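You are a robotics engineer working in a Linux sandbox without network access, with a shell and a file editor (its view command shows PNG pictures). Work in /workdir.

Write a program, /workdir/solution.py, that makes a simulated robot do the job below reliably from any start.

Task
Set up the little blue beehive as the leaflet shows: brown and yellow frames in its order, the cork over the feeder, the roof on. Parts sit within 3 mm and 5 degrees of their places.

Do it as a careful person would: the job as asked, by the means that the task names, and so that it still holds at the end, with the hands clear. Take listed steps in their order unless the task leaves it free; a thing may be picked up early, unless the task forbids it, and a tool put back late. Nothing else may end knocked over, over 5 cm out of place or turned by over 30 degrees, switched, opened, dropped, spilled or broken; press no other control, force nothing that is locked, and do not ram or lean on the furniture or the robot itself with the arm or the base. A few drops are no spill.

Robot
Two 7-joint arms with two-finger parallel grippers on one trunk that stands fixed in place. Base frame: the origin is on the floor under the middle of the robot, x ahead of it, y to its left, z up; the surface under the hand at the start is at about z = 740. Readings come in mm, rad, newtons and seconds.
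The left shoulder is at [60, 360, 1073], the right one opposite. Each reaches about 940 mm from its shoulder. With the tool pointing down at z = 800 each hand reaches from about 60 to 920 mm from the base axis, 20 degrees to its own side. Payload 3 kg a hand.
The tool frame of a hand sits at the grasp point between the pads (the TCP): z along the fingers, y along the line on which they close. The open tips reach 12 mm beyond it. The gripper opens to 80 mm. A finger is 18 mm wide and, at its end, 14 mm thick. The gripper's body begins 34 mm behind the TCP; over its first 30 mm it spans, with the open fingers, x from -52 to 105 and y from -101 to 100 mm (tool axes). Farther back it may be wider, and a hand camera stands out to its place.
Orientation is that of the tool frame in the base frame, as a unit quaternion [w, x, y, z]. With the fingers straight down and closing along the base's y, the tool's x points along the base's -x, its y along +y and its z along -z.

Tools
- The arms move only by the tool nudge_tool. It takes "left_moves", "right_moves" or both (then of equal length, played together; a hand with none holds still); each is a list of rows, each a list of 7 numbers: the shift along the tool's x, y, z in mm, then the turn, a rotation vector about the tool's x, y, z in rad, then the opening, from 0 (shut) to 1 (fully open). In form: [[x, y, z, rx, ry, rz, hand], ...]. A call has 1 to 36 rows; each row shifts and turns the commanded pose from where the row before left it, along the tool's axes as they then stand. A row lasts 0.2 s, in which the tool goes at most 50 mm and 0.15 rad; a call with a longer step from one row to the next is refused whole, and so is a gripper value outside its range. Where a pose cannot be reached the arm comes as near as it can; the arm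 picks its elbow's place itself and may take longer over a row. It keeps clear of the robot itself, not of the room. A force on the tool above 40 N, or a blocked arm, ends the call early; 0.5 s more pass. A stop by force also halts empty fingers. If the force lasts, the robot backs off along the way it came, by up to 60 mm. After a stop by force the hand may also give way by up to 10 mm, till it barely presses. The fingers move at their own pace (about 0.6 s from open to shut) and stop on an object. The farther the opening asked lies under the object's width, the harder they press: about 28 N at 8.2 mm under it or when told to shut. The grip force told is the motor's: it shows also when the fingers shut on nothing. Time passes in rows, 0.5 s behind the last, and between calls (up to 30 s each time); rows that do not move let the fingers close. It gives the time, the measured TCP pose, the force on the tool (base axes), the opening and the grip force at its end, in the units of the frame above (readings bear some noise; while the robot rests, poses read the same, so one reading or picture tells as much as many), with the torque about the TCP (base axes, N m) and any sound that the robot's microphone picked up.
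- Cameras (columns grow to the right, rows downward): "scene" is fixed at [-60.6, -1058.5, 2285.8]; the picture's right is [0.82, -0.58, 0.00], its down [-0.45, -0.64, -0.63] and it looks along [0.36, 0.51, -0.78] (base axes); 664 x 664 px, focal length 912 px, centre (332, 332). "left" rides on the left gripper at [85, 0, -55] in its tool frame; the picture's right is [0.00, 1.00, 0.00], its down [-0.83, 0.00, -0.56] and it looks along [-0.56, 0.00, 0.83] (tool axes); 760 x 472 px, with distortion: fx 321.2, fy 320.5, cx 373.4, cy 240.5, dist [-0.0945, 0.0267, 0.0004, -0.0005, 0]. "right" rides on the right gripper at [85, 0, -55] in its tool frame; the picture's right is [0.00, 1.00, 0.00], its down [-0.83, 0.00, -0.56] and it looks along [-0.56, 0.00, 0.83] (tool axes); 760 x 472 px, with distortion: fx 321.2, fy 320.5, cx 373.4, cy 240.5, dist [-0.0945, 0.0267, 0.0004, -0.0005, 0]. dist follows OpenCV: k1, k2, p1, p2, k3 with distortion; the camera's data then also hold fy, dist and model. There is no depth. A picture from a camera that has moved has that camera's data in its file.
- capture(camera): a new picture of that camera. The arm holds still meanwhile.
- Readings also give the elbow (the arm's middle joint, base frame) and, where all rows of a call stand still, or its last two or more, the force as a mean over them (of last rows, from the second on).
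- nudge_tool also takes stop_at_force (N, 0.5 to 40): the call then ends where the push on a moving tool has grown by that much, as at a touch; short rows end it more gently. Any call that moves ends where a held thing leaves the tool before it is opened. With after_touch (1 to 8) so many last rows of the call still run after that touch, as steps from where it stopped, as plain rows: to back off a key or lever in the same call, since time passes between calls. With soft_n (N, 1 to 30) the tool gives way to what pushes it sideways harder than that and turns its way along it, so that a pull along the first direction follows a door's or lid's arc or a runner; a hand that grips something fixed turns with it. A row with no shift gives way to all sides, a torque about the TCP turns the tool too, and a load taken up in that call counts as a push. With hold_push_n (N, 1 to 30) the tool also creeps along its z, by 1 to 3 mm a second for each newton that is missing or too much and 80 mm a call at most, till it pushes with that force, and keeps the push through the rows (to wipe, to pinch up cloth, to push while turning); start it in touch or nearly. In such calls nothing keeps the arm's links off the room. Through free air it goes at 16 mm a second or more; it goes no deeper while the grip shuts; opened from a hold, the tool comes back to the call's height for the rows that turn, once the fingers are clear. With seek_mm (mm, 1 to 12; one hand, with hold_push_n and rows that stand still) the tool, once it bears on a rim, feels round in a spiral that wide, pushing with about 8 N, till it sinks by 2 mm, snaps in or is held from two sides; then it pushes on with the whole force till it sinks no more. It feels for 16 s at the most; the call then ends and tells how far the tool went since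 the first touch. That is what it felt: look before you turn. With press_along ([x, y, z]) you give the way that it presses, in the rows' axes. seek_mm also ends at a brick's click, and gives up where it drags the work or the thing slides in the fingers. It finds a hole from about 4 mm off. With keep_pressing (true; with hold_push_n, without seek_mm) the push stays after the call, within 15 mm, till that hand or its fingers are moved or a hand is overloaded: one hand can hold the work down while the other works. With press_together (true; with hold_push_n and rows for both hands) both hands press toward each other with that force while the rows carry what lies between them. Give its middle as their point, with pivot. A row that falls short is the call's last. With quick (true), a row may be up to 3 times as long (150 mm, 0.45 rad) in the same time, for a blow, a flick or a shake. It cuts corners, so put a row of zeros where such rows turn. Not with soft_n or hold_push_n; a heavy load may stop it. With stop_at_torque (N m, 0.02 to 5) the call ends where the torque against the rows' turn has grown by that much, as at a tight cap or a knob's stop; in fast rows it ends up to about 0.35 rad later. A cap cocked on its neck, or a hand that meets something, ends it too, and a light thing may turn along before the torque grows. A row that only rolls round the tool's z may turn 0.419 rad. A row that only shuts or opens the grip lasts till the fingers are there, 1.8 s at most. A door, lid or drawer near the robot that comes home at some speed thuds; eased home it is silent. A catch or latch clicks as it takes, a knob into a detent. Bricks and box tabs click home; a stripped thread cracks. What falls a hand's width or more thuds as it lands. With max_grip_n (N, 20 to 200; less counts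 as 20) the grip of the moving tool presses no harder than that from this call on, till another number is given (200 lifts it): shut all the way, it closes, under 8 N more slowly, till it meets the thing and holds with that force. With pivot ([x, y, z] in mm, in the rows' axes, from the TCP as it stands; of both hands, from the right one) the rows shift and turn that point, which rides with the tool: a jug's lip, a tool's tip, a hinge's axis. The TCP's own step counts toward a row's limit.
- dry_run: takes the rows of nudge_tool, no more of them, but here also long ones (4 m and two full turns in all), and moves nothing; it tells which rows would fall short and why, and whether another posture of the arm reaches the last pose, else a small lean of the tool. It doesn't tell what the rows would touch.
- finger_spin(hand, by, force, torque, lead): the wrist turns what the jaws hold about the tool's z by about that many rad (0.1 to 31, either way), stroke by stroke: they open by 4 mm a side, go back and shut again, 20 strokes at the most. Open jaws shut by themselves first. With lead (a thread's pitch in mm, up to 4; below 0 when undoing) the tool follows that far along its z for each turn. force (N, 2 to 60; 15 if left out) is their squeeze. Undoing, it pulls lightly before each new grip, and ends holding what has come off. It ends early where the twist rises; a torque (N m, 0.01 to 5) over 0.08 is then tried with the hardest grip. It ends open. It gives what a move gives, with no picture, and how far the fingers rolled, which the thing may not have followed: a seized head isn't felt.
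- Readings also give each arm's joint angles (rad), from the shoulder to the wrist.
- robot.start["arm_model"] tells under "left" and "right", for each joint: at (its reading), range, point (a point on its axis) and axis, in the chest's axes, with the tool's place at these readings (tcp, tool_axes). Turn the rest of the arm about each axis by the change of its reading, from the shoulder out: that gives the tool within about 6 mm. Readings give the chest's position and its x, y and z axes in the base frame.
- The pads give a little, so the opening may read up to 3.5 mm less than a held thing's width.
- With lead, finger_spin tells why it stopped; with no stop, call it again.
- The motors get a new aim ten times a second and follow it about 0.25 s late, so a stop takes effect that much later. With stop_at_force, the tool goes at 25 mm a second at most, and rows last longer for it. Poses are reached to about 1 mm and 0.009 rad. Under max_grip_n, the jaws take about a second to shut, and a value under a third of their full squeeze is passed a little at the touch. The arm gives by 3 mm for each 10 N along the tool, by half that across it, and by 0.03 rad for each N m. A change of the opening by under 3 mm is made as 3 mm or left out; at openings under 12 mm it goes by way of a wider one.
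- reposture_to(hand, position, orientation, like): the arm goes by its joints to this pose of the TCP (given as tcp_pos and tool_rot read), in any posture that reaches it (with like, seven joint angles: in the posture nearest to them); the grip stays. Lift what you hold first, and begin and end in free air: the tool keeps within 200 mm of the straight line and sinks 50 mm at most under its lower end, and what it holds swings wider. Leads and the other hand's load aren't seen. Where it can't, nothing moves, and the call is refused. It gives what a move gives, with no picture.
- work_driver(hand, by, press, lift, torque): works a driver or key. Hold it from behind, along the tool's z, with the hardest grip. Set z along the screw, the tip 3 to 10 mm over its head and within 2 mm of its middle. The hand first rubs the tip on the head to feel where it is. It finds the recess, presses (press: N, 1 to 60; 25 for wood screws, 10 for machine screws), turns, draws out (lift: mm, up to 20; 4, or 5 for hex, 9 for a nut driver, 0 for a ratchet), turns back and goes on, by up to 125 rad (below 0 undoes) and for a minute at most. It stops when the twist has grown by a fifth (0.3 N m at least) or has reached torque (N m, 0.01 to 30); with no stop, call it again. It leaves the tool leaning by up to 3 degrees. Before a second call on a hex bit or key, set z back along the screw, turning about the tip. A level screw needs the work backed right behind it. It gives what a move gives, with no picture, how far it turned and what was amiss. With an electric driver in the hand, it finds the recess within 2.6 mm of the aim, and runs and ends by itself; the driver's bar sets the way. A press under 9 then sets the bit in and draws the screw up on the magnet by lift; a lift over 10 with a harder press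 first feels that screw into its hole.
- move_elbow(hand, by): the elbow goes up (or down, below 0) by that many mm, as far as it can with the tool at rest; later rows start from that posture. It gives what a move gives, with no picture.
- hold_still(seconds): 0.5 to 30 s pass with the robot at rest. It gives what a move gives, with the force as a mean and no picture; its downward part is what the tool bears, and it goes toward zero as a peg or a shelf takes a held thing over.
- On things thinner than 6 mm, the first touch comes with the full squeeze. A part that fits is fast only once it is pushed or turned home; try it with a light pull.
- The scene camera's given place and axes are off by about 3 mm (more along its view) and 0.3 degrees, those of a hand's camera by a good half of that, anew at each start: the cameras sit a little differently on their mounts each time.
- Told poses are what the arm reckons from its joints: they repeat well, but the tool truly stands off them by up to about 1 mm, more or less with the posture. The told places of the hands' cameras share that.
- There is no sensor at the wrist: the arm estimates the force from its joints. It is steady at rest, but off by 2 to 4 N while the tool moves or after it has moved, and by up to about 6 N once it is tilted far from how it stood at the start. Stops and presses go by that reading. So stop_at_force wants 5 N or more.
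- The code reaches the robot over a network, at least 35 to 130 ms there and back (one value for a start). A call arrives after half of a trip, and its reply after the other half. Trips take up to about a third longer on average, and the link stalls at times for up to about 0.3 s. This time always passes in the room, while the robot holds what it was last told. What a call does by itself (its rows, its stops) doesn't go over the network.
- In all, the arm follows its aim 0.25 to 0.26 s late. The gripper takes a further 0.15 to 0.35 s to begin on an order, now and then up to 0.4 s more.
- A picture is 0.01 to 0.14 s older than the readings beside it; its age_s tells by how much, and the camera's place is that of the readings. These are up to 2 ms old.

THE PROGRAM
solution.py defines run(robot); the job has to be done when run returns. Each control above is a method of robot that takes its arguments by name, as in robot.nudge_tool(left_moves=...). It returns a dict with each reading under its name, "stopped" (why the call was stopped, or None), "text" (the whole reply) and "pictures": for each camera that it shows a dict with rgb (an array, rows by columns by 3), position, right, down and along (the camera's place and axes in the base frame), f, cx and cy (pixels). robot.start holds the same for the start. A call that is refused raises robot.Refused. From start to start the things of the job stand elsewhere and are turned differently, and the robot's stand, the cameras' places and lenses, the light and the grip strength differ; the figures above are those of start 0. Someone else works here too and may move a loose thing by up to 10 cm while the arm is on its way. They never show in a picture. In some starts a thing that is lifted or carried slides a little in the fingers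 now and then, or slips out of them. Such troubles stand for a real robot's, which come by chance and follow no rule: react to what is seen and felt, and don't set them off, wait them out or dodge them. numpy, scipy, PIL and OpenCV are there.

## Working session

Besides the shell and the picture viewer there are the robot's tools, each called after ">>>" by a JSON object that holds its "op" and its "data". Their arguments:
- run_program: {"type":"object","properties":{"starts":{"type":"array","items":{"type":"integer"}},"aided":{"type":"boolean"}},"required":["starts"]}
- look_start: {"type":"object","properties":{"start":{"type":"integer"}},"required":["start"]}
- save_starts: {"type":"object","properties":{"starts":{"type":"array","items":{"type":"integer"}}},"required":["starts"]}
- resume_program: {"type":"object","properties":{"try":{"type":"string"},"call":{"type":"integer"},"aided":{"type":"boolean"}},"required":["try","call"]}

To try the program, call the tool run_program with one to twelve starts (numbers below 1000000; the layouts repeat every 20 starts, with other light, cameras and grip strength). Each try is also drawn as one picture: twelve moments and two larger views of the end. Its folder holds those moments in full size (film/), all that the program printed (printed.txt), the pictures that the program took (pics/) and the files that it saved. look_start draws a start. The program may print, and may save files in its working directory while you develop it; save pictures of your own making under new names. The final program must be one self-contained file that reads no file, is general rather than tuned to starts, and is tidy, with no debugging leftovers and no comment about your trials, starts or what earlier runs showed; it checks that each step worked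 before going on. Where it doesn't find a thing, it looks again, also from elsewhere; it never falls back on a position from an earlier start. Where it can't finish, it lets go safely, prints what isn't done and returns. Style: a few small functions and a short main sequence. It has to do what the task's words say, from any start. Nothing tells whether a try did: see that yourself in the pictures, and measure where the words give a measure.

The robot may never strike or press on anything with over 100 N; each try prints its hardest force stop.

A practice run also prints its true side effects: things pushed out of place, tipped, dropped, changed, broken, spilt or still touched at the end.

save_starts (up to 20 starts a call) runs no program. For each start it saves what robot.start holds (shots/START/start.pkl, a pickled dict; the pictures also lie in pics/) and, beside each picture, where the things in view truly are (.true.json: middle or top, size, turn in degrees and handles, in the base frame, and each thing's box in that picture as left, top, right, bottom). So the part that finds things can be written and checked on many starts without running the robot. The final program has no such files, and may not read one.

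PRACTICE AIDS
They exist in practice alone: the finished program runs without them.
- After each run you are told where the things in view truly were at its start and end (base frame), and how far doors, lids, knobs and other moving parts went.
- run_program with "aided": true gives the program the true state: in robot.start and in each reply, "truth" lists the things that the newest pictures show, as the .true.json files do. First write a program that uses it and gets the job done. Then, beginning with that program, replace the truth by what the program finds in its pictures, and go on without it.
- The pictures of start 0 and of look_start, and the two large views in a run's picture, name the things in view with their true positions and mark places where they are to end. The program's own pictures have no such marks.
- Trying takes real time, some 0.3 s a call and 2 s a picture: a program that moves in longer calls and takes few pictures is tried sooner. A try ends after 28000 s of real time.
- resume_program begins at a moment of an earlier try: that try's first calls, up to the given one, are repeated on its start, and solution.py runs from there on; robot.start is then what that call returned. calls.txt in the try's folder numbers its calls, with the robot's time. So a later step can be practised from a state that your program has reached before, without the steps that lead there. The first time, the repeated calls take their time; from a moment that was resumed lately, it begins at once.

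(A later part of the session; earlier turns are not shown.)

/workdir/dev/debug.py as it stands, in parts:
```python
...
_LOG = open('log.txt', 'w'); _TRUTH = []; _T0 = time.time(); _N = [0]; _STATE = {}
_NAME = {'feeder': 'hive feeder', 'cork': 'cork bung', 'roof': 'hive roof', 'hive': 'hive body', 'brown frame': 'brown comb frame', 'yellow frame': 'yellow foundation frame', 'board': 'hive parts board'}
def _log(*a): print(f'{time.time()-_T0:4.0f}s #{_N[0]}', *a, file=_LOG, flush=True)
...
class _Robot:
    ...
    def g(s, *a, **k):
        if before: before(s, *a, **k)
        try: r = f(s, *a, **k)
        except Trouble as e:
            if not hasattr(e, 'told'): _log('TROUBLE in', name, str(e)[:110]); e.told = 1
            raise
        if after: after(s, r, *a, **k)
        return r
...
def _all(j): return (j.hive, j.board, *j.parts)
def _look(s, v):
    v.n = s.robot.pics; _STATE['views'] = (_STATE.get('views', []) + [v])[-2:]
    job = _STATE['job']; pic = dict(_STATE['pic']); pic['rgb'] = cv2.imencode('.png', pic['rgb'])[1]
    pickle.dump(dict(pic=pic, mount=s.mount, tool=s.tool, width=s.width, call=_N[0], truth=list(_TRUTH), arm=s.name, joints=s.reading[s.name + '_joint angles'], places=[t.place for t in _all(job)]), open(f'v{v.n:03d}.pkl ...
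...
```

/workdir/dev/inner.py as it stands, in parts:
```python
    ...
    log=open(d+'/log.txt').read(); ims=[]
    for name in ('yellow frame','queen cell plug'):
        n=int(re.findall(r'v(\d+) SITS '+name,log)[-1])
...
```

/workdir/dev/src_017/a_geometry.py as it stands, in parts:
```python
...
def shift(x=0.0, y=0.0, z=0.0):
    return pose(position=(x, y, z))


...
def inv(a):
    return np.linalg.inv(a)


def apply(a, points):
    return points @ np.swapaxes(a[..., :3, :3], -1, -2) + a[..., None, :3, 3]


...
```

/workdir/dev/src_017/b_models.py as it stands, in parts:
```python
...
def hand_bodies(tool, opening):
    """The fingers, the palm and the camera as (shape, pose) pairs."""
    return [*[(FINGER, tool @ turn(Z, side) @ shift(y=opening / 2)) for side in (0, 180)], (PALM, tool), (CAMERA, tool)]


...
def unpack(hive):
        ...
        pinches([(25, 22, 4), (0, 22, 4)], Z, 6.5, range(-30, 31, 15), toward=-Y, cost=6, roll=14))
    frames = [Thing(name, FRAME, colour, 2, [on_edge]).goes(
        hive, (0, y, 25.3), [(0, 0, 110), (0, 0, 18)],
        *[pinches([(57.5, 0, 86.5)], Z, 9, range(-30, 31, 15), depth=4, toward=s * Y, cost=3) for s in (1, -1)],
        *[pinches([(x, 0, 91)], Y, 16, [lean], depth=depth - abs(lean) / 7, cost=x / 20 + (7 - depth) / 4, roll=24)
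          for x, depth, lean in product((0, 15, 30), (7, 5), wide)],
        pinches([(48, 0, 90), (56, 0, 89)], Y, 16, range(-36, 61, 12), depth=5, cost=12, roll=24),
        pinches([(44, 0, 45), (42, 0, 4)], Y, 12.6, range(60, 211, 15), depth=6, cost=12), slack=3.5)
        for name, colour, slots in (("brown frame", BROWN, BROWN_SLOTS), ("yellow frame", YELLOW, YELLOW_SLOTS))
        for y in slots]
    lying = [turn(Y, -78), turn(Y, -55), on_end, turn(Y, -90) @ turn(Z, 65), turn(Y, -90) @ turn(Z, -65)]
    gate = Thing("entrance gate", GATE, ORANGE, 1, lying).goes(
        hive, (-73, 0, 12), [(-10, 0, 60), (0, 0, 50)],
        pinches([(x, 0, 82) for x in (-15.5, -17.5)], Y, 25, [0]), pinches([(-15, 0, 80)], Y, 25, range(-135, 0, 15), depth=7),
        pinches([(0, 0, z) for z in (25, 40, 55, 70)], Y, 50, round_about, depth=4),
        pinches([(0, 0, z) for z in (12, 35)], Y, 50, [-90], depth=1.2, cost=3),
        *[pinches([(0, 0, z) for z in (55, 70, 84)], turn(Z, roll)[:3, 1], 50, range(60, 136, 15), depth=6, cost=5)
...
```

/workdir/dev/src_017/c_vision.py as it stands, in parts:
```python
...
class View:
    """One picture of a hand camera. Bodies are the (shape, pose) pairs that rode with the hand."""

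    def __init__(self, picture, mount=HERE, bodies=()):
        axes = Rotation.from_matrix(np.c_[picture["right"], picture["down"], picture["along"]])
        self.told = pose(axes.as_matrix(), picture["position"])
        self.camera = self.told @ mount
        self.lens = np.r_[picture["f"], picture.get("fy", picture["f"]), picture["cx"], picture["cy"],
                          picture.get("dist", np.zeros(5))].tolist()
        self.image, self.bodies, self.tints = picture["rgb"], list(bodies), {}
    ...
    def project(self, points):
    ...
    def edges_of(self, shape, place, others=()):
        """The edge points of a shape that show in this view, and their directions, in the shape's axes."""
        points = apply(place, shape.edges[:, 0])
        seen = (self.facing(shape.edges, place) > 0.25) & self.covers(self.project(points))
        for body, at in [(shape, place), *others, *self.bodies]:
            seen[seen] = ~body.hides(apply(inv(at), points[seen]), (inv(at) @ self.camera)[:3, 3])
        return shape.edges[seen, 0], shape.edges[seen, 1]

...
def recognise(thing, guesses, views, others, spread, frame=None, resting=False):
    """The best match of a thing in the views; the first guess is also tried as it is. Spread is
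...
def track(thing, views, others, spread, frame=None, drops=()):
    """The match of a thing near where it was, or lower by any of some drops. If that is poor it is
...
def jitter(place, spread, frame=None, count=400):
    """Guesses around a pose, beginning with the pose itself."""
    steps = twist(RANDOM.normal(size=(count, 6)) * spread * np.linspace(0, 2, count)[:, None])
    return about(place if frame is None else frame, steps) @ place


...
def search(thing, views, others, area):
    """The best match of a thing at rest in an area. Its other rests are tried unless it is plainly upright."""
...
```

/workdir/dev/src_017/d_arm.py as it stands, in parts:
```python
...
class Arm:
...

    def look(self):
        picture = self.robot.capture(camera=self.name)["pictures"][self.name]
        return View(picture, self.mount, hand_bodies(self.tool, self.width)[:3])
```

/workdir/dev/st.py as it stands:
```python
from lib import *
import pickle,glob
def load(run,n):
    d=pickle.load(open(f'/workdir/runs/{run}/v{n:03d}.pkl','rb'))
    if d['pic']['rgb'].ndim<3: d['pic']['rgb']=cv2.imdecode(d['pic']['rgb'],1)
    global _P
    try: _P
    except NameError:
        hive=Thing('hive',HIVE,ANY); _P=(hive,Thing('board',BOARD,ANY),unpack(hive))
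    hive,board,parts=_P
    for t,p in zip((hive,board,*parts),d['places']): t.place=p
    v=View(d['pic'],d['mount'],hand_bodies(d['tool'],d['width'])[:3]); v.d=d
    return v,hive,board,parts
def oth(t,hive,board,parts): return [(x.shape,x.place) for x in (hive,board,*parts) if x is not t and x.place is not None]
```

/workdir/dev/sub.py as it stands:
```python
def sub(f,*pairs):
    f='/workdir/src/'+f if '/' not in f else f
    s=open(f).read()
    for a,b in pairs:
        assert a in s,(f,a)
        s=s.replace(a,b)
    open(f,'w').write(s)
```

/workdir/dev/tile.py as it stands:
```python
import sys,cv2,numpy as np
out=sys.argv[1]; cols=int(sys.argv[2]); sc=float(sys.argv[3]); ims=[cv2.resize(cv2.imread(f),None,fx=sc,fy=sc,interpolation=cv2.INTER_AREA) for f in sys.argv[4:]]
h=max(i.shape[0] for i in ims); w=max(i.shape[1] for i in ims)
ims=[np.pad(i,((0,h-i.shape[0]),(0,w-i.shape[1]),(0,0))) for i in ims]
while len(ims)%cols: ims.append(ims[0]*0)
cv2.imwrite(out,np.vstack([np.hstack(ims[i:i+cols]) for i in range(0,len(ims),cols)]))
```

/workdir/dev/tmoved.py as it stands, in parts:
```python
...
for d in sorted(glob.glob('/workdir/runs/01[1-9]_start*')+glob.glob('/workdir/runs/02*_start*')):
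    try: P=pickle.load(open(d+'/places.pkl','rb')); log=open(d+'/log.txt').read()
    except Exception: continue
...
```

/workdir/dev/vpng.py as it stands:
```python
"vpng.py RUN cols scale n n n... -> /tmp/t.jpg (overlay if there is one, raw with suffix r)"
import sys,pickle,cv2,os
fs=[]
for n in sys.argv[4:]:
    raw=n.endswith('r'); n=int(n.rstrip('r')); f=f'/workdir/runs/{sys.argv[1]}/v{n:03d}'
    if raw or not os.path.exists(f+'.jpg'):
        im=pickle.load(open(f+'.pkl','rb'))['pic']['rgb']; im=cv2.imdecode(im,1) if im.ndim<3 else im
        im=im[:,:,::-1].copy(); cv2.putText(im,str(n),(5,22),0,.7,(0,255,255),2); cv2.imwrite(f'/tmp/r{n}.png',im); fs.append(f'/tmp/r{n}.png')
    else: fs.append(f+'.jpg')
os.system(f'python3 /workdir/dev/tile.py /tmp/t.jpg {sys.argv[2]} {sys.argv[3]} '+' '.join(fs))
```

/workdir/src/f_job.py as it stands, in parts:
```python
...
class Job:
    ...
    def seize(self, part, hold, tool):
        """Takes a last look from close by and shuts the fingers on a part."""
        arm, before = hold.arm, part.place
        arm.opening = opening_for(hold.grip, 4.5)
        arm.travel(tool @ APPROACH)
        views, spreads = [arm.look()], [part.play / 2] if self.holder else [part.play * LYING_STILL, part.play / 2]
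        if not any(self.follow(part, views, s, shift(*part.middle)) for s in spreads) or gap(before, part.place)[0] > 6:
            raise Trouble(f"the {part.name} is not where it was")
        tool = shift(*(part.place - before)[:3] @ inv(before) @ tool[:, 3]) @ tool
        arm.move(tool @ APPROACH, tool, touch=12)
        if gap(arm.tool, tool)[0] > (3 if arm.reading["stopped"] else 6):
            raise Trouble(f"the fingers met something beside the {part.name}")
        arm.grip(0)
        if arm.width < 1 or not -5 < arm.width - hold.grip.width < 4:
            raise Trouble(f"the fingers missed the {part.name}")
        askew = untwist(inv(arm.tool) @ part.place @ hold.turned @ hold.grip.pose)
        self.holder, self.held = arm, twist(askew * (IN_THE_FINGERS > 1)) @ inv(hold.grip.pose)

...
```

```bash
cd /workdir/dev; for s in 0 7 1; do echo "=== $s"; ./lg 018_start$s "DROPPED" 400 " at[0-9]|CAL|follow board|set_down|examine" | tac | awk '{print} /DROPPED/{exit}' | tac | head -42; done
```

```text
=== 0
#186 DROPPED brownF 4 8 [758.8 -272.6 1005.5] [54.1 -182.2 253.4]
#208 v66 LOCATE brownF q0.49/1521 [802.4 -260.8 778.] tilt 88 err [2.4 1.2 1.] 
#208 NO PLAN
#212 STOP row 1 (right): touch 6
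#214 UNWEDGED [813. -250.2 778.]
#237 FIND hive [704.4 -89.9 752.]
#242 v78 LOCATE brownF q0.51/1324 [801.4 -260.4 772.4] tilt 88 err [1.4 1.6 0.4] 
#242 NO PLAN
#246 STOP row 2 (right): touch 6
#248 UNWEDGED [812. -249.8 772.4]
#271 FIND hive [704.1 -89.5 752.]
#276 v90 LOCATE brownF q0.52/1253 [804.9 -256.8 761.3] tilt 92 err [0.9 1.2 1.3] 
#276 NO PLAN
#276 TROUBLE in unwedge no hand can get at the brownF
#301 FIND hive [704.1 -89.7 752.]
#306 v102 LOCATE brownF q0.55/1532 [805.3 -255.8 759.1] tilt 91 err [1.3 2.2 -0.9] 
#306 NO PLAN
#306 TROUBLE in unwedge no hand can get at the brownF
#329 FIND hive [704. -89.9 752.]
#334 v114 LOCATE brownF q0.55/1201 [805.2 -256. 760.2] tilt 92 err [1.2 2. 0.2] 
#334 NO PLAN
#338 STOP row 1 (right): touch 6
#340 UNWEDGED [812.7 -243. 760.2]
#363 FIND hive [704. -89.7 752.]
#368 v126 LOCATE brownF q0.56/1215 [810. -248.3 760.8] tilt 92 err [1. 1.7 0.8] 
#368 NO PLAN
#368 TROUBLE in unwedge no hand can get at the brownF
#393 FIND hive [704. -89.7 752.]
#398 v138 LOCATE brownF q0.52/1492 [810.4 -247.5 759.] tilt 91 err [1.4 2.5 -1.] 
#398 NO PLAN
#398 TROUBLE in unwedge no hand can get at the brownF
#421 FIND hive [703.9 -89.8 752.]
#426 v150 LOCATE brownF q0.54/1240 [810.3 -247.8 760.1] tilt 91 err [1.3 2.2 0.1] 
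#426 NO PLAN
#426 TROUBLE in unwedge no hand can get at the brownF
#449 FIND hive [704. -90. 752.]
#454 v162 LOCATE brownF q0.55/1216 [809.8 -248.2 761.4] tilt 92 err [0.8 1.8 1.4] 
#454 NO PLAN
#454 TROUBLE in unwedge no hand can get at the brownF
#454 TROUBLE in install the brownF could not be put in its place
#455 END 4 MB 657 cpu 353
=== 7
#239 DROPPED yellowF 2 12 [698.4 -80.2 1004.9] [43.4 -190. 252.9]
#261 v82 LOCATE yellowF q0.52/1504 [752. -59.9 777.6] tilt 84 err [-1. -0.9 0.6] 
#261 NO PLAN
#265 STOP row 2 (right): touch 6
#267 UNWEDGED [765. -52.4 777.6]
#290 FIND hive [653.9 110.7 752.]
#291 SHORT ['left hand out of reach, approached as far as the arm can: row 9 (row 9: joint 1 at its end (1 is at the shoulder); short by 13.0 mm and 0
#291 UNWIND left [2.857, -1.251, -1.634, 1.241, -1.262, 1.593, -0.223] [714. 25.4 1006.7]
#292 SHORT ['left hand out of reach, approached as far as the arm can: row 1 (row 1: joint 1 at its end (1 is at the shoulder); short by 25.0 mm and 0
#293 REPOSTURE [0.506, 0.634, -0.045, 1.307, 0.024, 1.176, -0.719]
#297 v94 LOCATE yellowF q0.49/1307 [753.7 -58.8 765.3] tilt 88 err [1.7 0.2 -5.7] 
#297 NO PLAN
#297 TROUBLE in unwedge no hand can get at the yellowF
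#322 FIND hive [653.9 111. 752.]
#326 v106 LOCATE yellowF q0.46/1337 [753. -58.5 770.6] tilt 90 err [1. 0.5 -0.4] 
#326 NO PLAN
#331 STOP row 1 (right): touch 6
#333 UNWEDGED [760.5 -45.5 770.6]
#356 FIND hive [653.7 111. 752.]
#360 v118 LOCATE yellowF q0.53/1399 [755.1 -58.9 763.] tilt 88 err [1.1 -1.9 -6.] 
#360 NO PLAN
#360 TROUBLE in unwedge no hand can get at the yellowF
#385 FIND hive [653.9 111. 752.]
#389 v130 LOCATE yellowF q0.49/1272 [755.1 -57.2 761.9] tilt 88 err [1.1 -0.2 -7.1] 
#389 NO PLAN
#389 TROUBLE in unwedge no hand can get at the yellowF
#411 FIND hive [654. 111. 752.]
#415 v142 LOCATE yellowF q0.48/1334 [755.5 -57.4 764.] tilt 86 err [1.5 -0.4 -5.] 
#415 NO PLAN
#420 STOP row 1 (right): touch 6
#422 UNWEDGED [748. -70.4 764.]
#445 FIND hive [654. 111. 752.]
#449 v154 LOCATE yellowF q0.54/1457 [755.2 -57.9 763.7] tilt 87 err [1.2 -0.9 -4.3] 
#449 NO PLAN
#449 TROUBLE in unwedge no hand can get at the yellowF
#474 FIND hive [654.1 111. 752.]
#478 v166 LOCATE yellowF q0.46/1274 [755. -56.8 761.8] tilt 88 err [1. 0.2 -6.2] 
#478 NO PLAN
#478 TROUBLE in unwedge no hand can get at the yellowF
#500 FIND hive [654. 111.1 752.]
#504 v178 LOCATE yellowF q0.50/1401 [755.6 -57.1 763.9] tilt 86 err [1.6 -0.1 -4.1] 
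#504 NO PLAN
=== 1
#274 DROPPED yellowF 8 11 [661.7 10.7 1004.5] [7.6 0.6 252.4]
#296 v93 LOCATE yellowF q0.39/1641 [658.5 40.6 876.3] tilt 89 err [-1.5 -0.4 -1.7] 
#301 PLAN r c9.6 at[58. 8. 86.] w9 tilt1 wr-84 st624 rise0 > l c2.9 at[-1. 0. 99.] w16 tilt7 wr73 st623 rise7 RELAY
#303 v94 follow yellowF q0.37/571 moved [-0.2 1.2 -0.1] err [-1.6 0.8 -1.8]
#305 SEIZED width 10.2 q3 [0.452, 0.677, 0.274]
#308 v95 follow yellowF q0.33/323 moved [-0.1 -0.1 -0.] err [-1.1 -1.3 0.4]
#310 v96 follow yellowF FALSE q0.14/191 moved [0. 0. 0.] err [-2.1 -1.3 0.4]
#310 TROUBLE in seize the yellowF is not where it was
#313 v97 follow yellowF q0.32/323 moved [-0. -0.1 0.] err [-1.8 -1. 0.4]
#315 v98 follow yellowF q0.41/325 moved [-3.1 -0. 0.5] err [-4.3 0.6 2.2]
#316 STOP row 5 (right): touch 8
#316 SET DOWN [654.7 41.6 987.2]
#330 v104 LOCATE yellowF q0.47/1784 [661.9 43.6 878.1] tilt 90 err [-2.1 1.6 0.1] 
#335 PLAN l c5.8 at[58. -8. 86.] w9 tilt2 wr68 st635 rise0 > r c3.1 at[1. 0. 99.] w16 tilt7 wr-80 st671 rise7 RELAY
#337 v105 follow yellowF q0.50/455 moved [1.9 -1.1 -1.] err [-0.1 0.5 -0.8]
#339 SEIZED width 10.4 q3 [-0.021, 0.787, 0.538]
#342 v106 follow yellowF q0.45/363 moved [-1.6 -0.1 -0.8] err [-2. -1.4 -0.3]
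#344 v107 follow yellowF q0.40/243 moved [-7. -2.5 -0.3] err [-8.1 -3.9 -0.7]
#344 TROUBLE in seize the yellowF is not where it was
#347 v108 follow yellowF q0.46/365 moved [-0.4 -1. -0.6] err [-2. -1.6 -1.1]
#349 v109 follow yellowF q0.39/368 moved [-1.7 -0. 1.] err [0.6 0.5 2.5]
#350 STOP row 5 (left): touch 8
#350 SET DOWN [661.6 42.5 988.5]
#365 v115 LOCATE yellowF q0.49/1599 [660.9 43.9 878.3] tilt 90 err [-1.1 0.9 0.3] 
#370 PLAN l c5.8 at[58. -8. 86.] w9 tilt2 wr67 st634 rise0 > r c3.1 at[-1. 0. 99.] w16 tilt7 wr-80 st671 rise7 RELAY
#372 v116 follow yellowF q0.50/448 moved [1.8 -1. -0.9] err [0.7 -0.1 -0.6]
#374 SEIZED width 10.4 q3 [-0.021, 0.791, 0.536]
#377 v117 follow yellowF q0.46/364 moved [-1.7 -0.5 -1.] err [-1.8 -1.3 -0.9]
#379 v118 follow yellowF FALSE q0.04/191 moved [0. 0. 0.] err [-2.8 -1.3 -1.9]
#379 TROUBLE in seize the yellowF is not where it was
#382 v119 follow yellowF q0.45/364 moved [-0. 0.1 0.2] err [-2.5 -1.1 -1.]
#384 v120 follow yellowF q0.43/368 moved [-0.9 0.8 0.3] err [0.9 0.7 -0.6]
#385 SET DOWN [660.9 43.7 988.4]
#400 v126 LOCATE yellowF q0.44/1627 [659.9 44.8 878.2] tilt 90 err [-1.1 1.8 0.2] 
#405 PLAN l c5.6 at[58. -8. 86.] w9 tilt2 wr66 st633 rise0 > r c3.1 at[-1. 0. 99.] w16 tilt7 wr-80 st671 rise7 RELAY
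#407 v127 follow yellowF q0.47/447 moved [1.6 -1.2 -0.9] err [0.4 0.5 -0.7]
#409 SEIZED width 10.4 q3 [-0.026, 0.782, 0.538]
#412 v128 follow yellowF q0.39/347 moved [1.9 0.7 2.] err [2. 4.1 5.6]
#414 v129 follow yellowF FALSE q0.04/191 moved [0. 0. 0.] err [2. 4.1 5.6]
#414 TROUBLE in seize the yellowF is not where it was
#417 v130 follow yellowF q0.38/347 moved [0. -0.1 0.1] err [2.2 3.9 5.7]
#419 v131 follow yellowF q0.40/358 moved [0.1 -0.8 -1.5] err [-2.4 0.4 5.4]
```

```bash
cd /workdir/dev; python3 vpng.py 018_start1 3 0.66 93 95 96 107 118 129 && cp /tmp/t.jpg /tmp/t1.jpg; python3 vpng.py 018_start0 3 0.66 65 66 125 && cp /tmp/t.jpg /tmp/t2.jpg;  python3 vpng.py 018_start7 3 0.66 82 129 130 && python3 -c "
import cv2,numpy as np
cv2.imwrite('/tmp/t.jpg',np.vstack([cv2.imread(f) for f in ('/tmp/t1.jpg','/tmp/t2.jpg','/tmp/t.jpg')]))"
```

```text
(no output)
```

View /tmp/t.jpg

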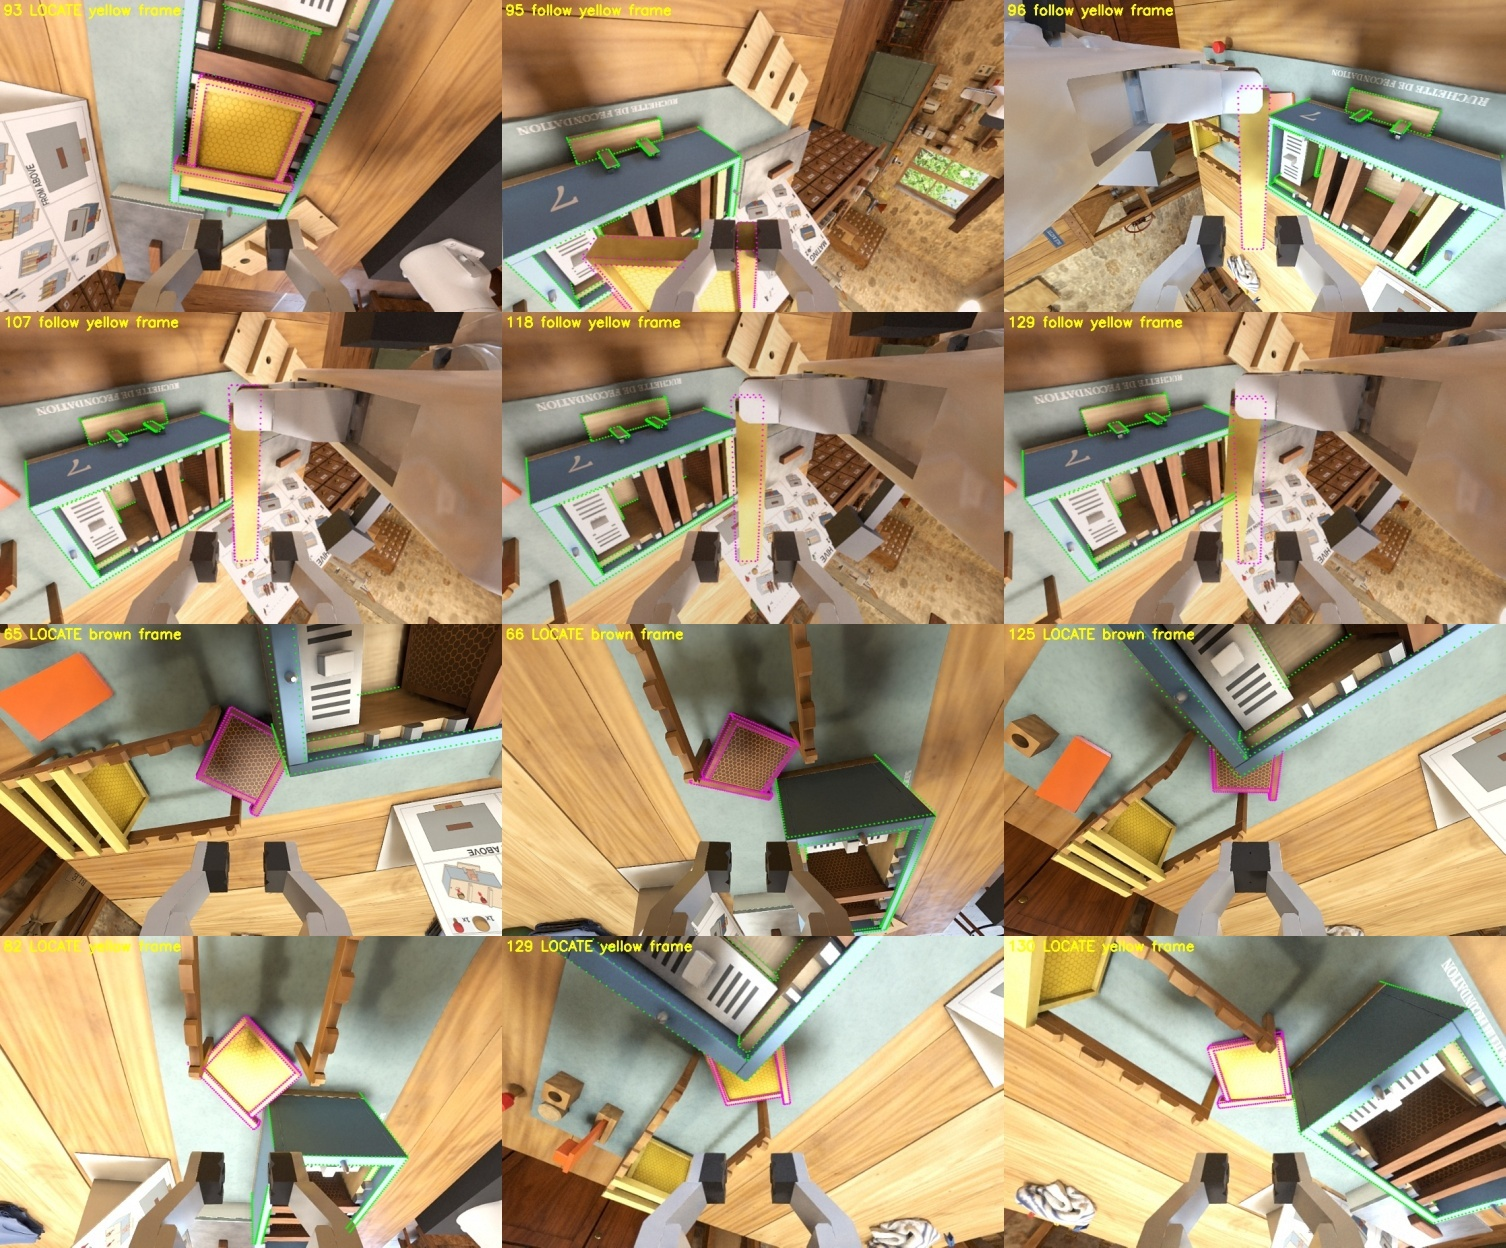

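```bash
cd /workdir/dev; export OMP_NUM_THREADS=1; cat > t22.py <<'E'
"hand-overs: taker alone / with the giver as occluder / both views"
from st import *
import re
from multiprocessing import Pool
np.set_printoptions(suppress=True,precision=1,linewidth=200)
NAME={'feeder': 'hive feeder', 'cork': 'cork bung', 'brown frame': 'brown comb frame', 'yellow frame': 'yellow foundation frame'}
def one(d):
    run=d.split('/')[-1]; L=open(d+'/log.txt').read().split('\n'); out=[]; relay=0
    for i,l in enumerate(L):
        if 'PLAN' in l: relay='RELAY' in l; seized=0
        if 'SEIZED' in l and relay:
            relay=0; ms=[m for x in L[i+1:i+4] if (m:=re.search(r'v(\d+) follow (\D+?) (FALSE)? ?q',x))]
            if len(ms)<2 or 'TROUBLE' in L[i+1]+L[i+2]: continue
            n=int(ms[1][1]); g=load(run,n-1)[0]; v,hive,board,parts=load(run,n)
            if g.d['arm']==v.d['arm']: continue
            t=min((p for p in parts if p.name==ms[0][2].strip()),key=lambda p:np.linalg.norm(p.middle-g.d['tool'][:3,3])); o=oth(t,hive,board,parts); p0=t.place
            tr=[np.array(x['centre']) for x in v.d['truth'] if x['name']==NAME.get(t.name,t.name) and 'centre' in x]
            def err(p): 
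                c=apply(p,t.shape.middle)[0]; return v.d['tool'][:3,:3].T@min((c-x for x in tr),key=np.linalg.norm) if tr else v.d['tool'][:3,:3].T@(c-t.middle)
            s=f'{run[1:3]}_{run[9:]} v{n} {t.name[:6]} {"T" if tr else "-"} {err(p0)}'
            for mode in range(3):
                if mode==1: v.bodies+=hand_bodies(g.d['tool'],g.d['width'])[:3]
                m=track(t,[v,g] if mode==2 else [v],o,t.play/2,shift(*t.middle)); s+=f' | {m.quality:.2f} {err(m.place)}'
            out.append(re.sub(' +',' ',s))
    return out
with Pool(2) as p:
    for o in p.map(one,sorted(glob.glob('/workdir/runs/01[568]_start*')),1):
        for s in o: print(s)
E
time timeout 570 python3 t22.py
```

```text
15_12 v412 entran T [-0.2 0.4 0.4] | 0.48 [-0.3 0.3 0.2] | 0.48 [-0.3 0.3 0.2] | 0.48 [-0.3 0.4 0.3]
15_14 v143 entran T [-0.6 3.5 -1.6] | 0.55 [-2.5 -0.5 1.4] | 0.60 [-2.6 -0.5 1.6] | 0.09 [-0.3 3.5 -1.5]
15_19 v94 yellow T [-1.5 1.7 -1. ] | 0.50 [-0.5 0.8 -0.5] | 0.56 [-0.5 0.8 -0.5] | 0.45 [-0.8 0.8 -1.3]
15_19 v114 entran T [0.3 1.5 0.2] | 0.54 [0.3 1.1 0.1] | 0.54 [0.3 1.2 0.1] | 0.43 [0.3 1.4 0.2]
15_5 v198 entran T [-0.7 0.5 1. ] | 0.54 [-0.5 -1.1 1.3] | 0.54 [-0.5 -1.1 1.4] | 0.30 [-0.7 0.6 1. ]
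16_20 v93 entran T [ 0.2 -0.4 -0.2] | 0.47 [ 0.3 -0.5 -0. ] | 0.49 [ 0.3 -0.5 -0. ] | 0.47 [ 0.2 -0.5 -0. ]
16_21 v81 entran T [-0.5 -0.5 1.6] | 0.42 [-0.7 -0.4 1.4] | 0.44 [-0.7 -0.4 1.4] | 0.45 [-0.6 -0.5 1.5]
16_22 v101 entran T [-0.1 0.1 -0.4] | 0.52 [-0.1 -0.1 -0.4] | 0.53 [-0.1 -0.2 -0.4] | 0.48 [-0.1 -0. -0.4]
16_23 v99 entran T [-0.4 -0.7 0.4] | 0.46 [-0.6 -0.9 0.1] | 0.46 [-0.6 -0.9 0.1] | 0.44 [-0.4 -0.8 0.3]
16_23 v133 queen T [-0.2 -0.4 -1.1] | 0.53 [ 0.8 0.5 -2.3] | 0.53 [ 0.8 0.5 -2.3] | 0.36 [-0.1 -0.1 -1. ]
16_24 v91 entran T [-1. -0.5 1.1] | 0.53 [-1. -0.3 1.1] | 0.54 [-1. -0.3 1.1] | 0.46 [-1. -0.4 1.1]
16_25 v79 entran T [ 1. 0.2 -1. ] | 0.40 [ 0.9 0.5 -1.1] | 0.40 [ 0.9 0.5 -1.1] | 0.33 [ 0.9 0.5 -1.1]
16_32 v109 entran T [ 0.7 -0.8 -0.5] | 0.52 [-0.2 -1.3 -1.1] | 0.52 [-0.2 -1.3 -1.1] | 0.47 [ 0.6 -0.9 -0.7]
16_39 v101 entran T [-0.5 0.4 -0.6] | 0.53 [-0.5 0.5 -0.7] | 0.54 [-0.5 0.5 -0.7] | 0.51 [-0.5 0.5 -0.6]
18_0 v49 brown T [ 0.7 -0.3 -1.3] | 0.31 [ 0.7 -0. -1.2] | 0.51 [ 0.7 -0.1 -1.2] | 0.45 [ 0.8 -0.1 -1.3]
18_1 v57 brown T [-0.3 -0.7 0.8] | 0.57 [-2.6 -4.8 5.4] | 0.37 [-0.2 -0.3 0.8] | 0.44 [-0.4 -0.4 0.8]
18_1 v68 brown T [-0.8 -0.6 0.6] | 0.57 [-1.2 -0.5 0.1] | 0.68 [-1.2 -0.5 0.1] | 0.46 [-0.9 -0.5 0.6]
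18_1 v96 yellow T [ 2.1 -1.2 0.7] | 0.15 [ 2.1 -1.1 0.7] | 0.46 [0.2 3.4 0.1] | 0.31 [ 2.2 -1.1 0.8]
18_1 v107 yellow T [ 1. -1.2 -0.7] | 0.17 [ 1. -0.6 -0.7] | 0.41 [ 1.4 -0.2 -0. ] | 0.36 [ 1.1 -0.9 -0.8]
18_1 v118 yellow T [ 2.8 -2.3 0.5] | 0.04 [ 2.8 -2.3 0.5] | 0.34 [ 2.2 -0.4 0.1] | 0.36 [ 2.9 -2.3 0.5]
18_1 v129 yellow T [-2.1 6.8 -1.2] | 0.04 [-2.1 6.8 -1.2] | 0.06 [-2.1 6.8 -1.2] | 0.32 [-2.1 6.8 -1.3]
18_1 v150 yellow T [ 2.4 -1.9 -0.1] | 0.07 [ 2.4 -1.7 -0.1] | 0.35 [ 1.7 -0.6 -0.4] | 0.37 [ 2.4 -1.8 -0.2]
18_1 v161 yellow T [-0.8 1.1 -0.4] | 0.19 [-0.8 0.7 -0.4] | 0.37 [-0.3 0.3 0.8] | 0.38 [-0.7 0.8 -0.4]
18_1 v172 yellow T [-0.7 6.3 -1.3] | 0.06 [-0.7 6.3 -1.3] | 0.07 [-0.7 6.3 -1.3] | 0.34 [-0.7 6.3 -1.5]
18_1 v183 yellow T [ 0.9 -0.7 -0.9] | 0.23 [ 0.9 -0.3 -0.9] | 0.38 [ 1.1 -0.2 -0.7] | 0.36 [ 0.9 -0.3 -1.1]
18_10 v49 brown T [-1.6 1.5 0.3] | 0.46 [-5.3 2.4 2.6] | 0.35 [ 0.4 -0.3 0.2] | 0.31 [-1.7 1.5 0.3]
18_10 v109 yellow T [1.2 0.7 0.1] | 0.43 [-0.4 1.8 0.3] | 0.49 [-0.4 1.8 0.2] | 0.33 [ 0.4 0.3 -0.1]
18_13 v51 brown T [-1.9 -0.2 0.9] | 0.51 [-2. 0.2 0.8] | 0.55 [-2. 0.2 0.8] | 0.48 [-2. 0. 1.]
18_13 v105 yellow T [-1.1 -1.8 0.7] | 0.63 [-0. -0.6 -0.7] | 0.07 [-1.1 -1.8 0.7] | 0.22 [-1.1 -1.8 0.7]
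18_4 v41 brown T [-0.7 0. -0.3] | 0.35 [-1.3 -0.7 0.3] | 0.56 [-1.3 -0.7 0.3] | 0.44 [-0.2 -0.1 -0.2]
18_4 v69 brown T [-0. 0.8 -0.4] | 0.49 [ 0.4 0.9 -0.5] | 0.56 [ 0.4 0.9 -0.5] | 0.42 [ 0.3 0.5 -0.2]
18_4 v125 yellow T [-0.2 -0.8 -0.7] | 0.66 [-0.7 0.5 0.1] | 0.66 [-0.7 0.5 0.1] | 0.50 [-0.8 -0.3 -0.5]
18_6 v75 brown T [-0.3 0.7 0.7] | 0.36 [-0.3 0.7 0.6] | 0.36 [-0.3 0.7 0.6] | 0.45 [-0.4 0.7 0.6]
18_6 v95 yellow T [ 1.4 -0.5 -1.3] | 0.42 [ 1.6 1.3 -2.5] | 0.46 [ 1.5 1.3 -2.6] | 0.36 [ 1.5 -0.1 -1.2]
real	0m15.163s
user	0m24.668s
sys	0m0.857s
```

```bash
cd /workdir/dev; export OMP_NUM_THREADS=1; cat > t23.py <<'E'
from st import *
np.set_printoptions(suppress=True,precision=1,linewidth=200)
ims=[]
for run,n,k in (('018_start13',105,7),('018_start1',129,6),('018_start1',172,6),('018_start1',96,6)):
    g=load(run,n-1)[0]; v,hive,board,parts=load(run,n); t=min(parts[2:8],key=lambda p:np.linalg.norm(p.middle-g.d['tool'][:3,3])); o=oth(t,hive,board,parts)
    v.bodies+=hand_bodies(g.d['tool'],g.d['width'])[:3]; tool=v.d['tool']; frame=shift(*t.middle); bar=np.array([0,0,91.])
    def e(m): return f'{m.quality:.2f}/{m.shown:.0f} {apply(inv(tool)@m.place,bar)[0]-apply(inv(tool)@t.place,bar)[0]}'
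    print(run,n,[e(track(t,[v],o,t.play/2,frame)) for _ in range(3)])
    loose=t.play/2; ms=[recognise(t,jitter(t.place,2*loose,frame,800),[v],o,loose,frame) for _ in range(3)]; print('   far',[e(m) for m in ms])
    im=np.ascontiguousarray((255*(v.image/255)**.8).astype(np.uint8)[:,:,::-1]); S=2; im=cv2.resize(im[60:420,280:470],None,fx=S,fy=S,interpolation=cv2.INTER_CUBIC)
    for p,c in ((t.place,(255,0,255)),(ms[0].place,(0,255,0))):
        for a in v.project(apply(p,v.edges_of(t.shape,p,o)[0])): cv2.circle(im,tuple(np.int32((a+.5-(280,60))*S)),1,c,-1)
    ims.append(im)
cv2.imwrite('/tmp/t.jpg',np.hstack(ims))
E
python3 t23.py
```

```text
018_start13 105 ['0.64/299 [ 1.3  2.9 -2.1]', '0.61/244 [ 1.4  2.9 -2.7]', '0.63/244 [ 1.2  2.8 -2.2]']
   far ['0.65/298 [ 1.3  2.9 -2.5]', '0.64/299 [ 1.   2.9 -1.5]', '0.62/244 [ 1.7  2.8 -3.9]']
018_start1 129 ['0.06/114 [-0.  0. -0.]', '0.06/114 [-0.  0. -0.]', '0.06/114 [-0.  0. -0.]']
   far ['0.35/143 [-2.4 -7.6 -1.7]', '0.23/143 [ 3.5 -7.   2.1]', '0.38/145 [-0.4 -6.8  9.8]']
018_start1 172 ['0.07/114 [-0. -0. -0.]', '0.49/144 [ 4.7 -5.8  3.7]', '0.41/145 [-4.6 -5.7 13.6]']
   far ['0.13/124 [ 0.1 -6.3 -2.9]', '0.31/213 [-12.6  -8.    5.6]', '0.09/114 [-0.2  0.1 -0.5]']
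018_start1 96 ['0.42/201 [-1.6  0.3  1.4]', '0.43/175 [-1.1  0.2 -0.4]', '0.41/195 [-1.9  0.3  0.4]']
   far ['0.27/123 [0.1 0.3 0.1]', '0.36/155 [-1.6  0.3  0.8]', '0.41/175 [-1.1  0.2 -0.4]']
```

View /tmp/t.jpg

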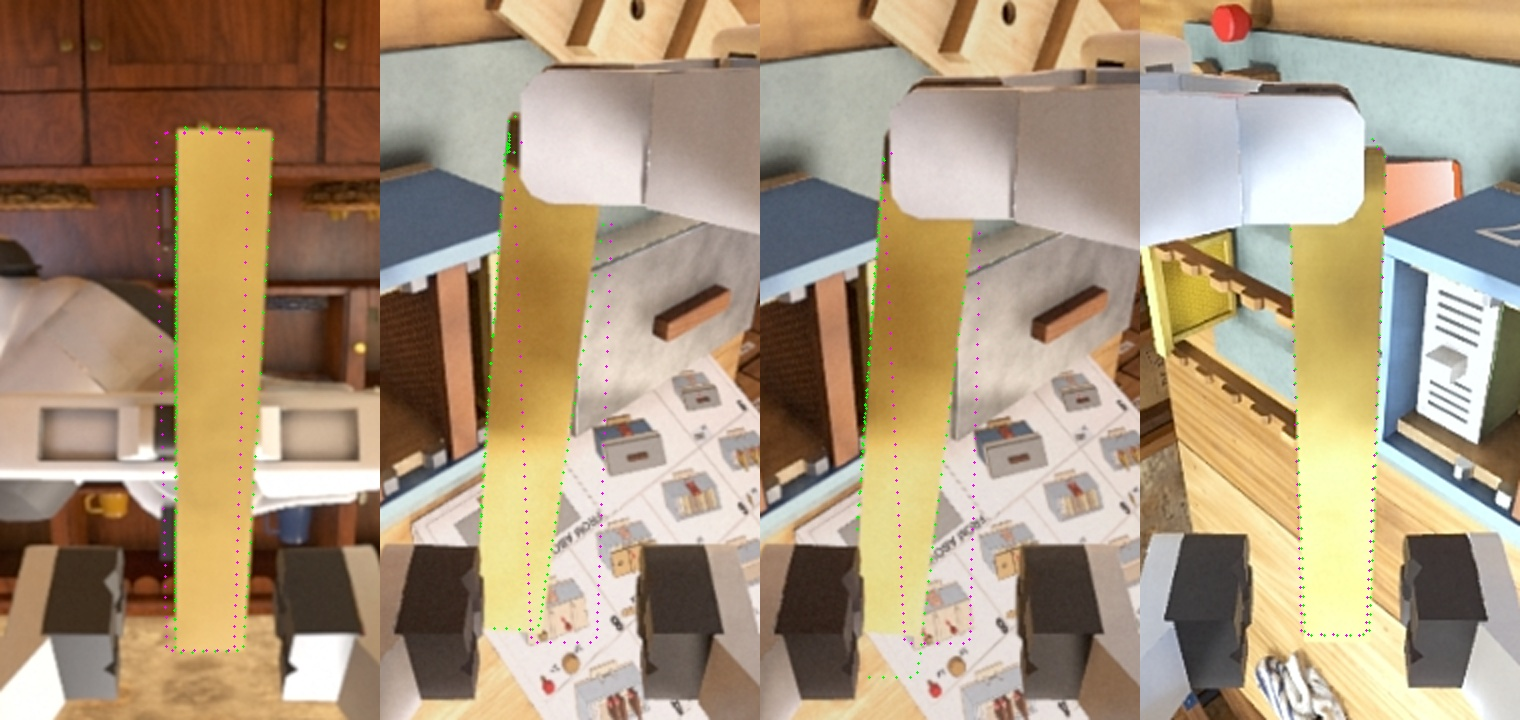

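```bash
cd /workdir/dev; export OMP_NUM_THREADS=1; python3 - <<'E'
from sub import sub
sub('d_arm.py',
('''    def look(self):
        picture = self.robot.capture(camera=self.name)["pictures"][self.name]
        return View(picture, self.mount, hand_bodies(self.tool, self.width)[:3])
''','''    def look(self, beside=None):
        """A view, in which this hand and that of an arm beside it hide what is behind them."""
        picture = self.robot.capture(camera=self.name)["pictures"][self.name]
        return View(picture, self.mount, [body for arm in (self, beside) if arm for body in hand_bodies(arm.tool, arm.width)[:3]])
'''))
sub('c_vision.py',('Bodies are the (shape, pose) pairs that rode with the hand.','Bodies are the (shape, pose) pairs of the hands in it.'))
sub('f_job.py',('views, spreads = [arm.look()], [','views, spreads = [arm.look(self.holder)], ['))
sub('/workdir/dev/debug.py',('def _look(s, v):','def _look(s, v, *a):'))
E
cat tgap.py; for s in 4 6 10 13; do echo "=== $s"; ./lg 018_start$s "DROPPED" 400 " at[0-9]|CAL|follow|set_down|examine|STOP|SEIZED|FIND hive" | grep -A4 -E "DROPPED|UNWEDGED|TROUBLE" | grep -vE "^--|SITS" | head -24| cut -c1-135; done
```

```text
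"synthetic frame poses in the gap between hive and rack"
from st import *
import time,collections
from multiprocessing import Pool
class R: start=pickle.load(open('/workdir/shots/0/start.pkl','rb'))
arms=Arm(R,'left'),Arm(R,'right')
_,hive,board,parts=load('016_start26',70); P0=[t.place for t in (hive,board,*parts)]
def make(seed):
    r=np.random.default_rng(seed); move=shift(r.choice([-50,0,50]),r.choice([-50,50,100]))
    for t,p in zip((hive,board,*parts),P0): t.place=move@p
    k=r.integers(2,8); t=parts[k]
    for j,slot in zip(range(2,8),board.place@RACK_SLOTS): parts[j].place=hive.place@parts[j].seat if j<k else slot
    parts[8].place=move@shift(-60,-120)@P0[10]
    o=oth(t,hive,board,parts)
    while True:
        tilt=r.choice([0,-1,-1,1,1])*r.uniform(8,36); x=r.uniform(0,85)
        t.place=hive.place@shift(x,-164)@turn(Z,r.normal()*6)@turn(X,tilt)@shift(*-t.shape.middle); t.place=shift(z=MAT+.3-t.heights.min())@t.place
        walls=[(s,p) for s,p in o]; cl=lambda p:clearance([(t.shape,shift(z=3)@p)],walls)
        if cl(t.place)<.5: continue
        if tilt==0: p=shift(y=r.uniform(-22,22))@t.place
        else:
            p=t.place
            for n in range(60):
                if cl(shift(y=-np.sign(tilt))@p)<.3: break
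                p=shift(y=-np.sign(tilt))@p
            else: continue
        if cl(p)>0: t.place=p; return t,o,tilt
def one(seed):
    t,o,tilt=make(seed); t0=time.time(); s=f"{seed}:x{(inv(hive.place)@np.r_[t.middle,1])[0]:.0f} t{tilt:.0f} h{hive.place[0,3]:.0f}"
    p=next(plans(arms,t,t.place,o),None)
    if p: return 'plan',s,time.time()-t0
    if with_room(holds(arms,t,t.place,14),fit_to_pick,o): return 'free',s,time.time()-t0
    if len(sys.argv)<3: return 'none',s,time.time()-t0
    d=next(drags(arms,t,o),None)
    return ('drag',s+' '+str(d[2][:2].round()),time.time()-t0) if d else ('stuck',s,time.time()-t0)
if __name__=='__main__':
    with Pool(2) as p: Rs=p.map(one,eval(sys.argv[1]),1)
    print(collections.Counter(r[0] for r in Rs),'time %.0f'%np.mean([r[2] for r in Rs]))
    for kind in ('none','drag','stuck'): print(kind,' | '.join(r[1] for r in Rs if r[0]==kind))
=== 4
#91 DROPPED brownF 1 8 [761.1 -49.9 1005.4] [55.6 -109.6 253.3]
#111 v38 LOCATE brownF q0.44/1638 [766.8 -12.9 880.2] tilt 91 err [-0.2 0.1 0.2] 
#116 PLAN r c4.2 at[58. 8. 86.] w9 tilt1 wr-76 st682 rise0 > l c0.4 at[-1. 0. 97.] w16 tilt7 wr65 st640 rise0 RELAY
#150 v48 LOCATE brownF q0.49/799 [795.8 -195.3 803.8] tilt 1 err [0.8 -0.3 0.8] 
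#186 DROPPED brownF 5 8 [716.6 1.2 1004.9] [11.2 -58.3 252.7]
#206 v66 LOCATE brownF q0.41/1635 [693.3 19.1 871.4] tilt 62 err [0.3 0.1 0.4] 
#211 PLAN r c6.5 at[60. 8. 86.] w9 tilt30 wr-50 st564 rise0 > l c2.7 at[0. 0. 98.] w16 tilt0 wr72 st649 rise7 RELAY
#250 v78 LOCATE yellowF q0.53/803 [795.8 -275.3 803.6] tilt 1 err [0.8 -0.3 0.6] 
#300 TROUBLE in put the yellowF does not go in
#305 SET DOWN [797.9 -275.2 913.6]
#321 v104 LOCATE yellowF q0.47/948 [795.1 -275.7 852.9] tilt 46 err [1.1 -0.7 -0.1] 
#323 PLAN r c9.6 at[36. 0. 99.] w16 tilt6 wr-51 st701 rise0 > r c8.6 at[36. 0. 99.] w16 tilt35 wr-85 st638 rise11 
#358 DROPPED yellowF 3 11 [754.2 -128.1 1005.9] [46.2 -187. 254.1]
#380 v122 LOCATE yellowF q0.47/1200 [831.7 -106.6 796.7] tilt 180 err [0.7 -0.6 -0.3] 
#385 PLAN r c15.0 at[39. 0. -1.] w12.6 tilt30 wr-41 st678 rise0 > l c3.4 at[2. 0. 100.] w16 tilt14 wr67 st679 rise7 RELAY
#416 END 7 MB 658 cpu 353
=== 6
#117 DROPPED brownF 2 7 [744.9 -145.9 1005.] [39.3 -105.6 252.7]
#137 v46 LOCATE brownF q0.52/948 [756.8 -183.5 798.2] tilt 0 err [0.8 -0.5 1.2] 
#139 PLAN r c7.8 at[30. 0. 96.] w16 tilt0 wr-58 st675 rise0 > r c1.9 at[30. 0. 96.] w16 tilt0 wr-71 st677 rise0 
#163 v54 LOCATE brownF q0.49/942 [796. -334.8 804.3] tilt 1 err [1. 0.2 1.3] 
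#173 DROPPED brownF 4 8 [729. -131.3 1005.2] [23.2 -90.9 252.8]
#206 FIND brownF [513.4 116. 764.] 98
#210 v72 LOCATE brownF q0.03/24 [706.4 -88.8 867.8] tilt 118 err [0.4 0.2 0.8] 
#215 PLAN r c16.4 at[48. 0. 2.] w12.6 tilt48 wr61 st458 rise0 > l c3.2 at[1. 0. 99.] w16 tilt7 wr78 st676 rise7 RELAY
#259 DROPPED yellowF 9 12 [698.1 23.2 1006.2] [-7.5 63.7 253.8]
#281 v92 LOCATE yellowF q0.44/1638 [710.5 27.9 876.] tilt 92 err [0.5 0.9 0.] 
#286 PLAN l c17.4 at[58. -8. 86.] w9 tilt2 wr72 st681 rise0 > r c4.8 at[16. 0. 99.] w16 tilt7 wr-79 st661 rise9 RELAY
#316 END 6 MB 657 cpu 363
=== 10
#91 DROPPED brownF 3 8 [786.1 -77.6 1004.5] [31.1 -37.1 252.3]
#124 FIND brownF [908.2 -280.6 774.3] 93
#129 v46 LOCATE brownF q0.45/347 [751.9 -22.8 874.1] tilt 97 err [-1.1 -1.8 0.1] 
#134 PLAN r c4.3 at[60. -8. 86.] w9 tilt7 wr44 st627 rise0 > l c0.5 at[-1. 0. 97.] w16 tilt7 wr71 st672 rise0 RELAY
#178 DROPPED brownF 4 7 [767. -71.2 1006.2] [12.7 -31. 254.]
#208 FIND brownF [880.3 -285.5 795.] 0
#212 v72 LOCATE brownF q0.33/445 [752.7 -42.5 826.2] tilt 11 err [-0.3 -1.5 0.2] [-4.6 -0.2 3.1 10.7 1.5 16.6]
#214 PLAN r c0.5 at[-1. 0. 97.] w16 tilt13 wr-53 st655 rise0 > r c0.5 at[-1. 0. 97.] w16 tilt7 wr-70 st669 rise0 
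#300 DROPPED yellowF 8 11 [761. -40.9 1004.7] [5.8 0. 252.7]
#320 v106 LOCATE yellowF q0.44/1596 [756.7 26.2 876.] tilt 90 err [-0.3 0.2 0.] 
#325 PLAN l c14.9 at[58. 8. 86.] w9 tilt1 wr72 st628 rise0 > r c3.3 at[-1. 0. 99.] w16 tilt7 wr-72 st683 rise7 RELAY
#360 END 7 MB 659 cpu 425
=== 13
#121 DROPPED brownF 6 8 [702.7 181.2 1006.8] [-2.6 69.6 254.5]
#142 v48 LOCATE brownF q0.45/1589 [703.2 167.3 874.6] tilt 66 err [0.2 1.3 -0.4] 
#147 PLAN r c10.9 at[55. -8. 86.] w9 tilt37 wr-69 st703 rise0 > l c1.5 at[17. 0. 98.] w16 tilt14 wr61 st533 rise0 RELAY
#181 v58 LOCATE brownF q0.55/838 [795. -142.8 804.] tilt 0 err [0. 2.2 1.] 
#219 DROPPED brownF 5 8 [716.7 52.8 1003.9] [11. -57.5 252.]
#241 v76 LOCATE brownF q0.38/714 [703.4 88.6 831.5] tilt 6 err [0.4 0.6 1.5] [-3.5 5. 8.1 5.3 2.9 3.5]
#244 PLAN l c3.0 at[1. 0. 99.] w16 tilt7 wr71 st624 rise0 > l c3.0 at[1. 0. 99.] w16 tilt7 wr68 st602 rise7 
#268 v84 LOCATE yellowF q0.54/838 [795.4 -222.8 804.2] tilt 1 err [0.4 2.2 1.2] 
#305 TROUBLE in put the right arm stopped short (row 6 (right): the held thing left the tool; the commanded pose i
#327 v102 LOCATE yellowF q0.46/1054 [792.9 -183. 852.6] tilt 141 err [0.9 2. -0.4] 
#332 PLAN r c12.9 at[45. 0. -1.] w12.6 tilt9 wr-59 st649 rise0 > l c3.3 at[-2. 0. 100.] w16 tilt14 wr63 st662 rise7 RELAY
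#366 v112 LOCATE yellowF q0.48/928 [795.7 -302.7 803.7] tilt 0 err [0.7 2.3 0.7] 
#376 DROPPED yellowF 7 10 [713.8 19. 1004.5] [8.1 -91.1 252.5]
#398 v122 LOCATE yellowF q0.58/821 [709.5 -61.2 804.5] tilt 30 err [-0.5 1.8 0.5] 
#400 PLAN r c2.8 at[-2. 0. 98.] w16 tilt38 wr-59 st523 rise0 > r c1.4 at[-2. 0. 98.] w16 tilt14 wr-78 st649 rise4 
#421 END 8 MB 660 cpu 403
```

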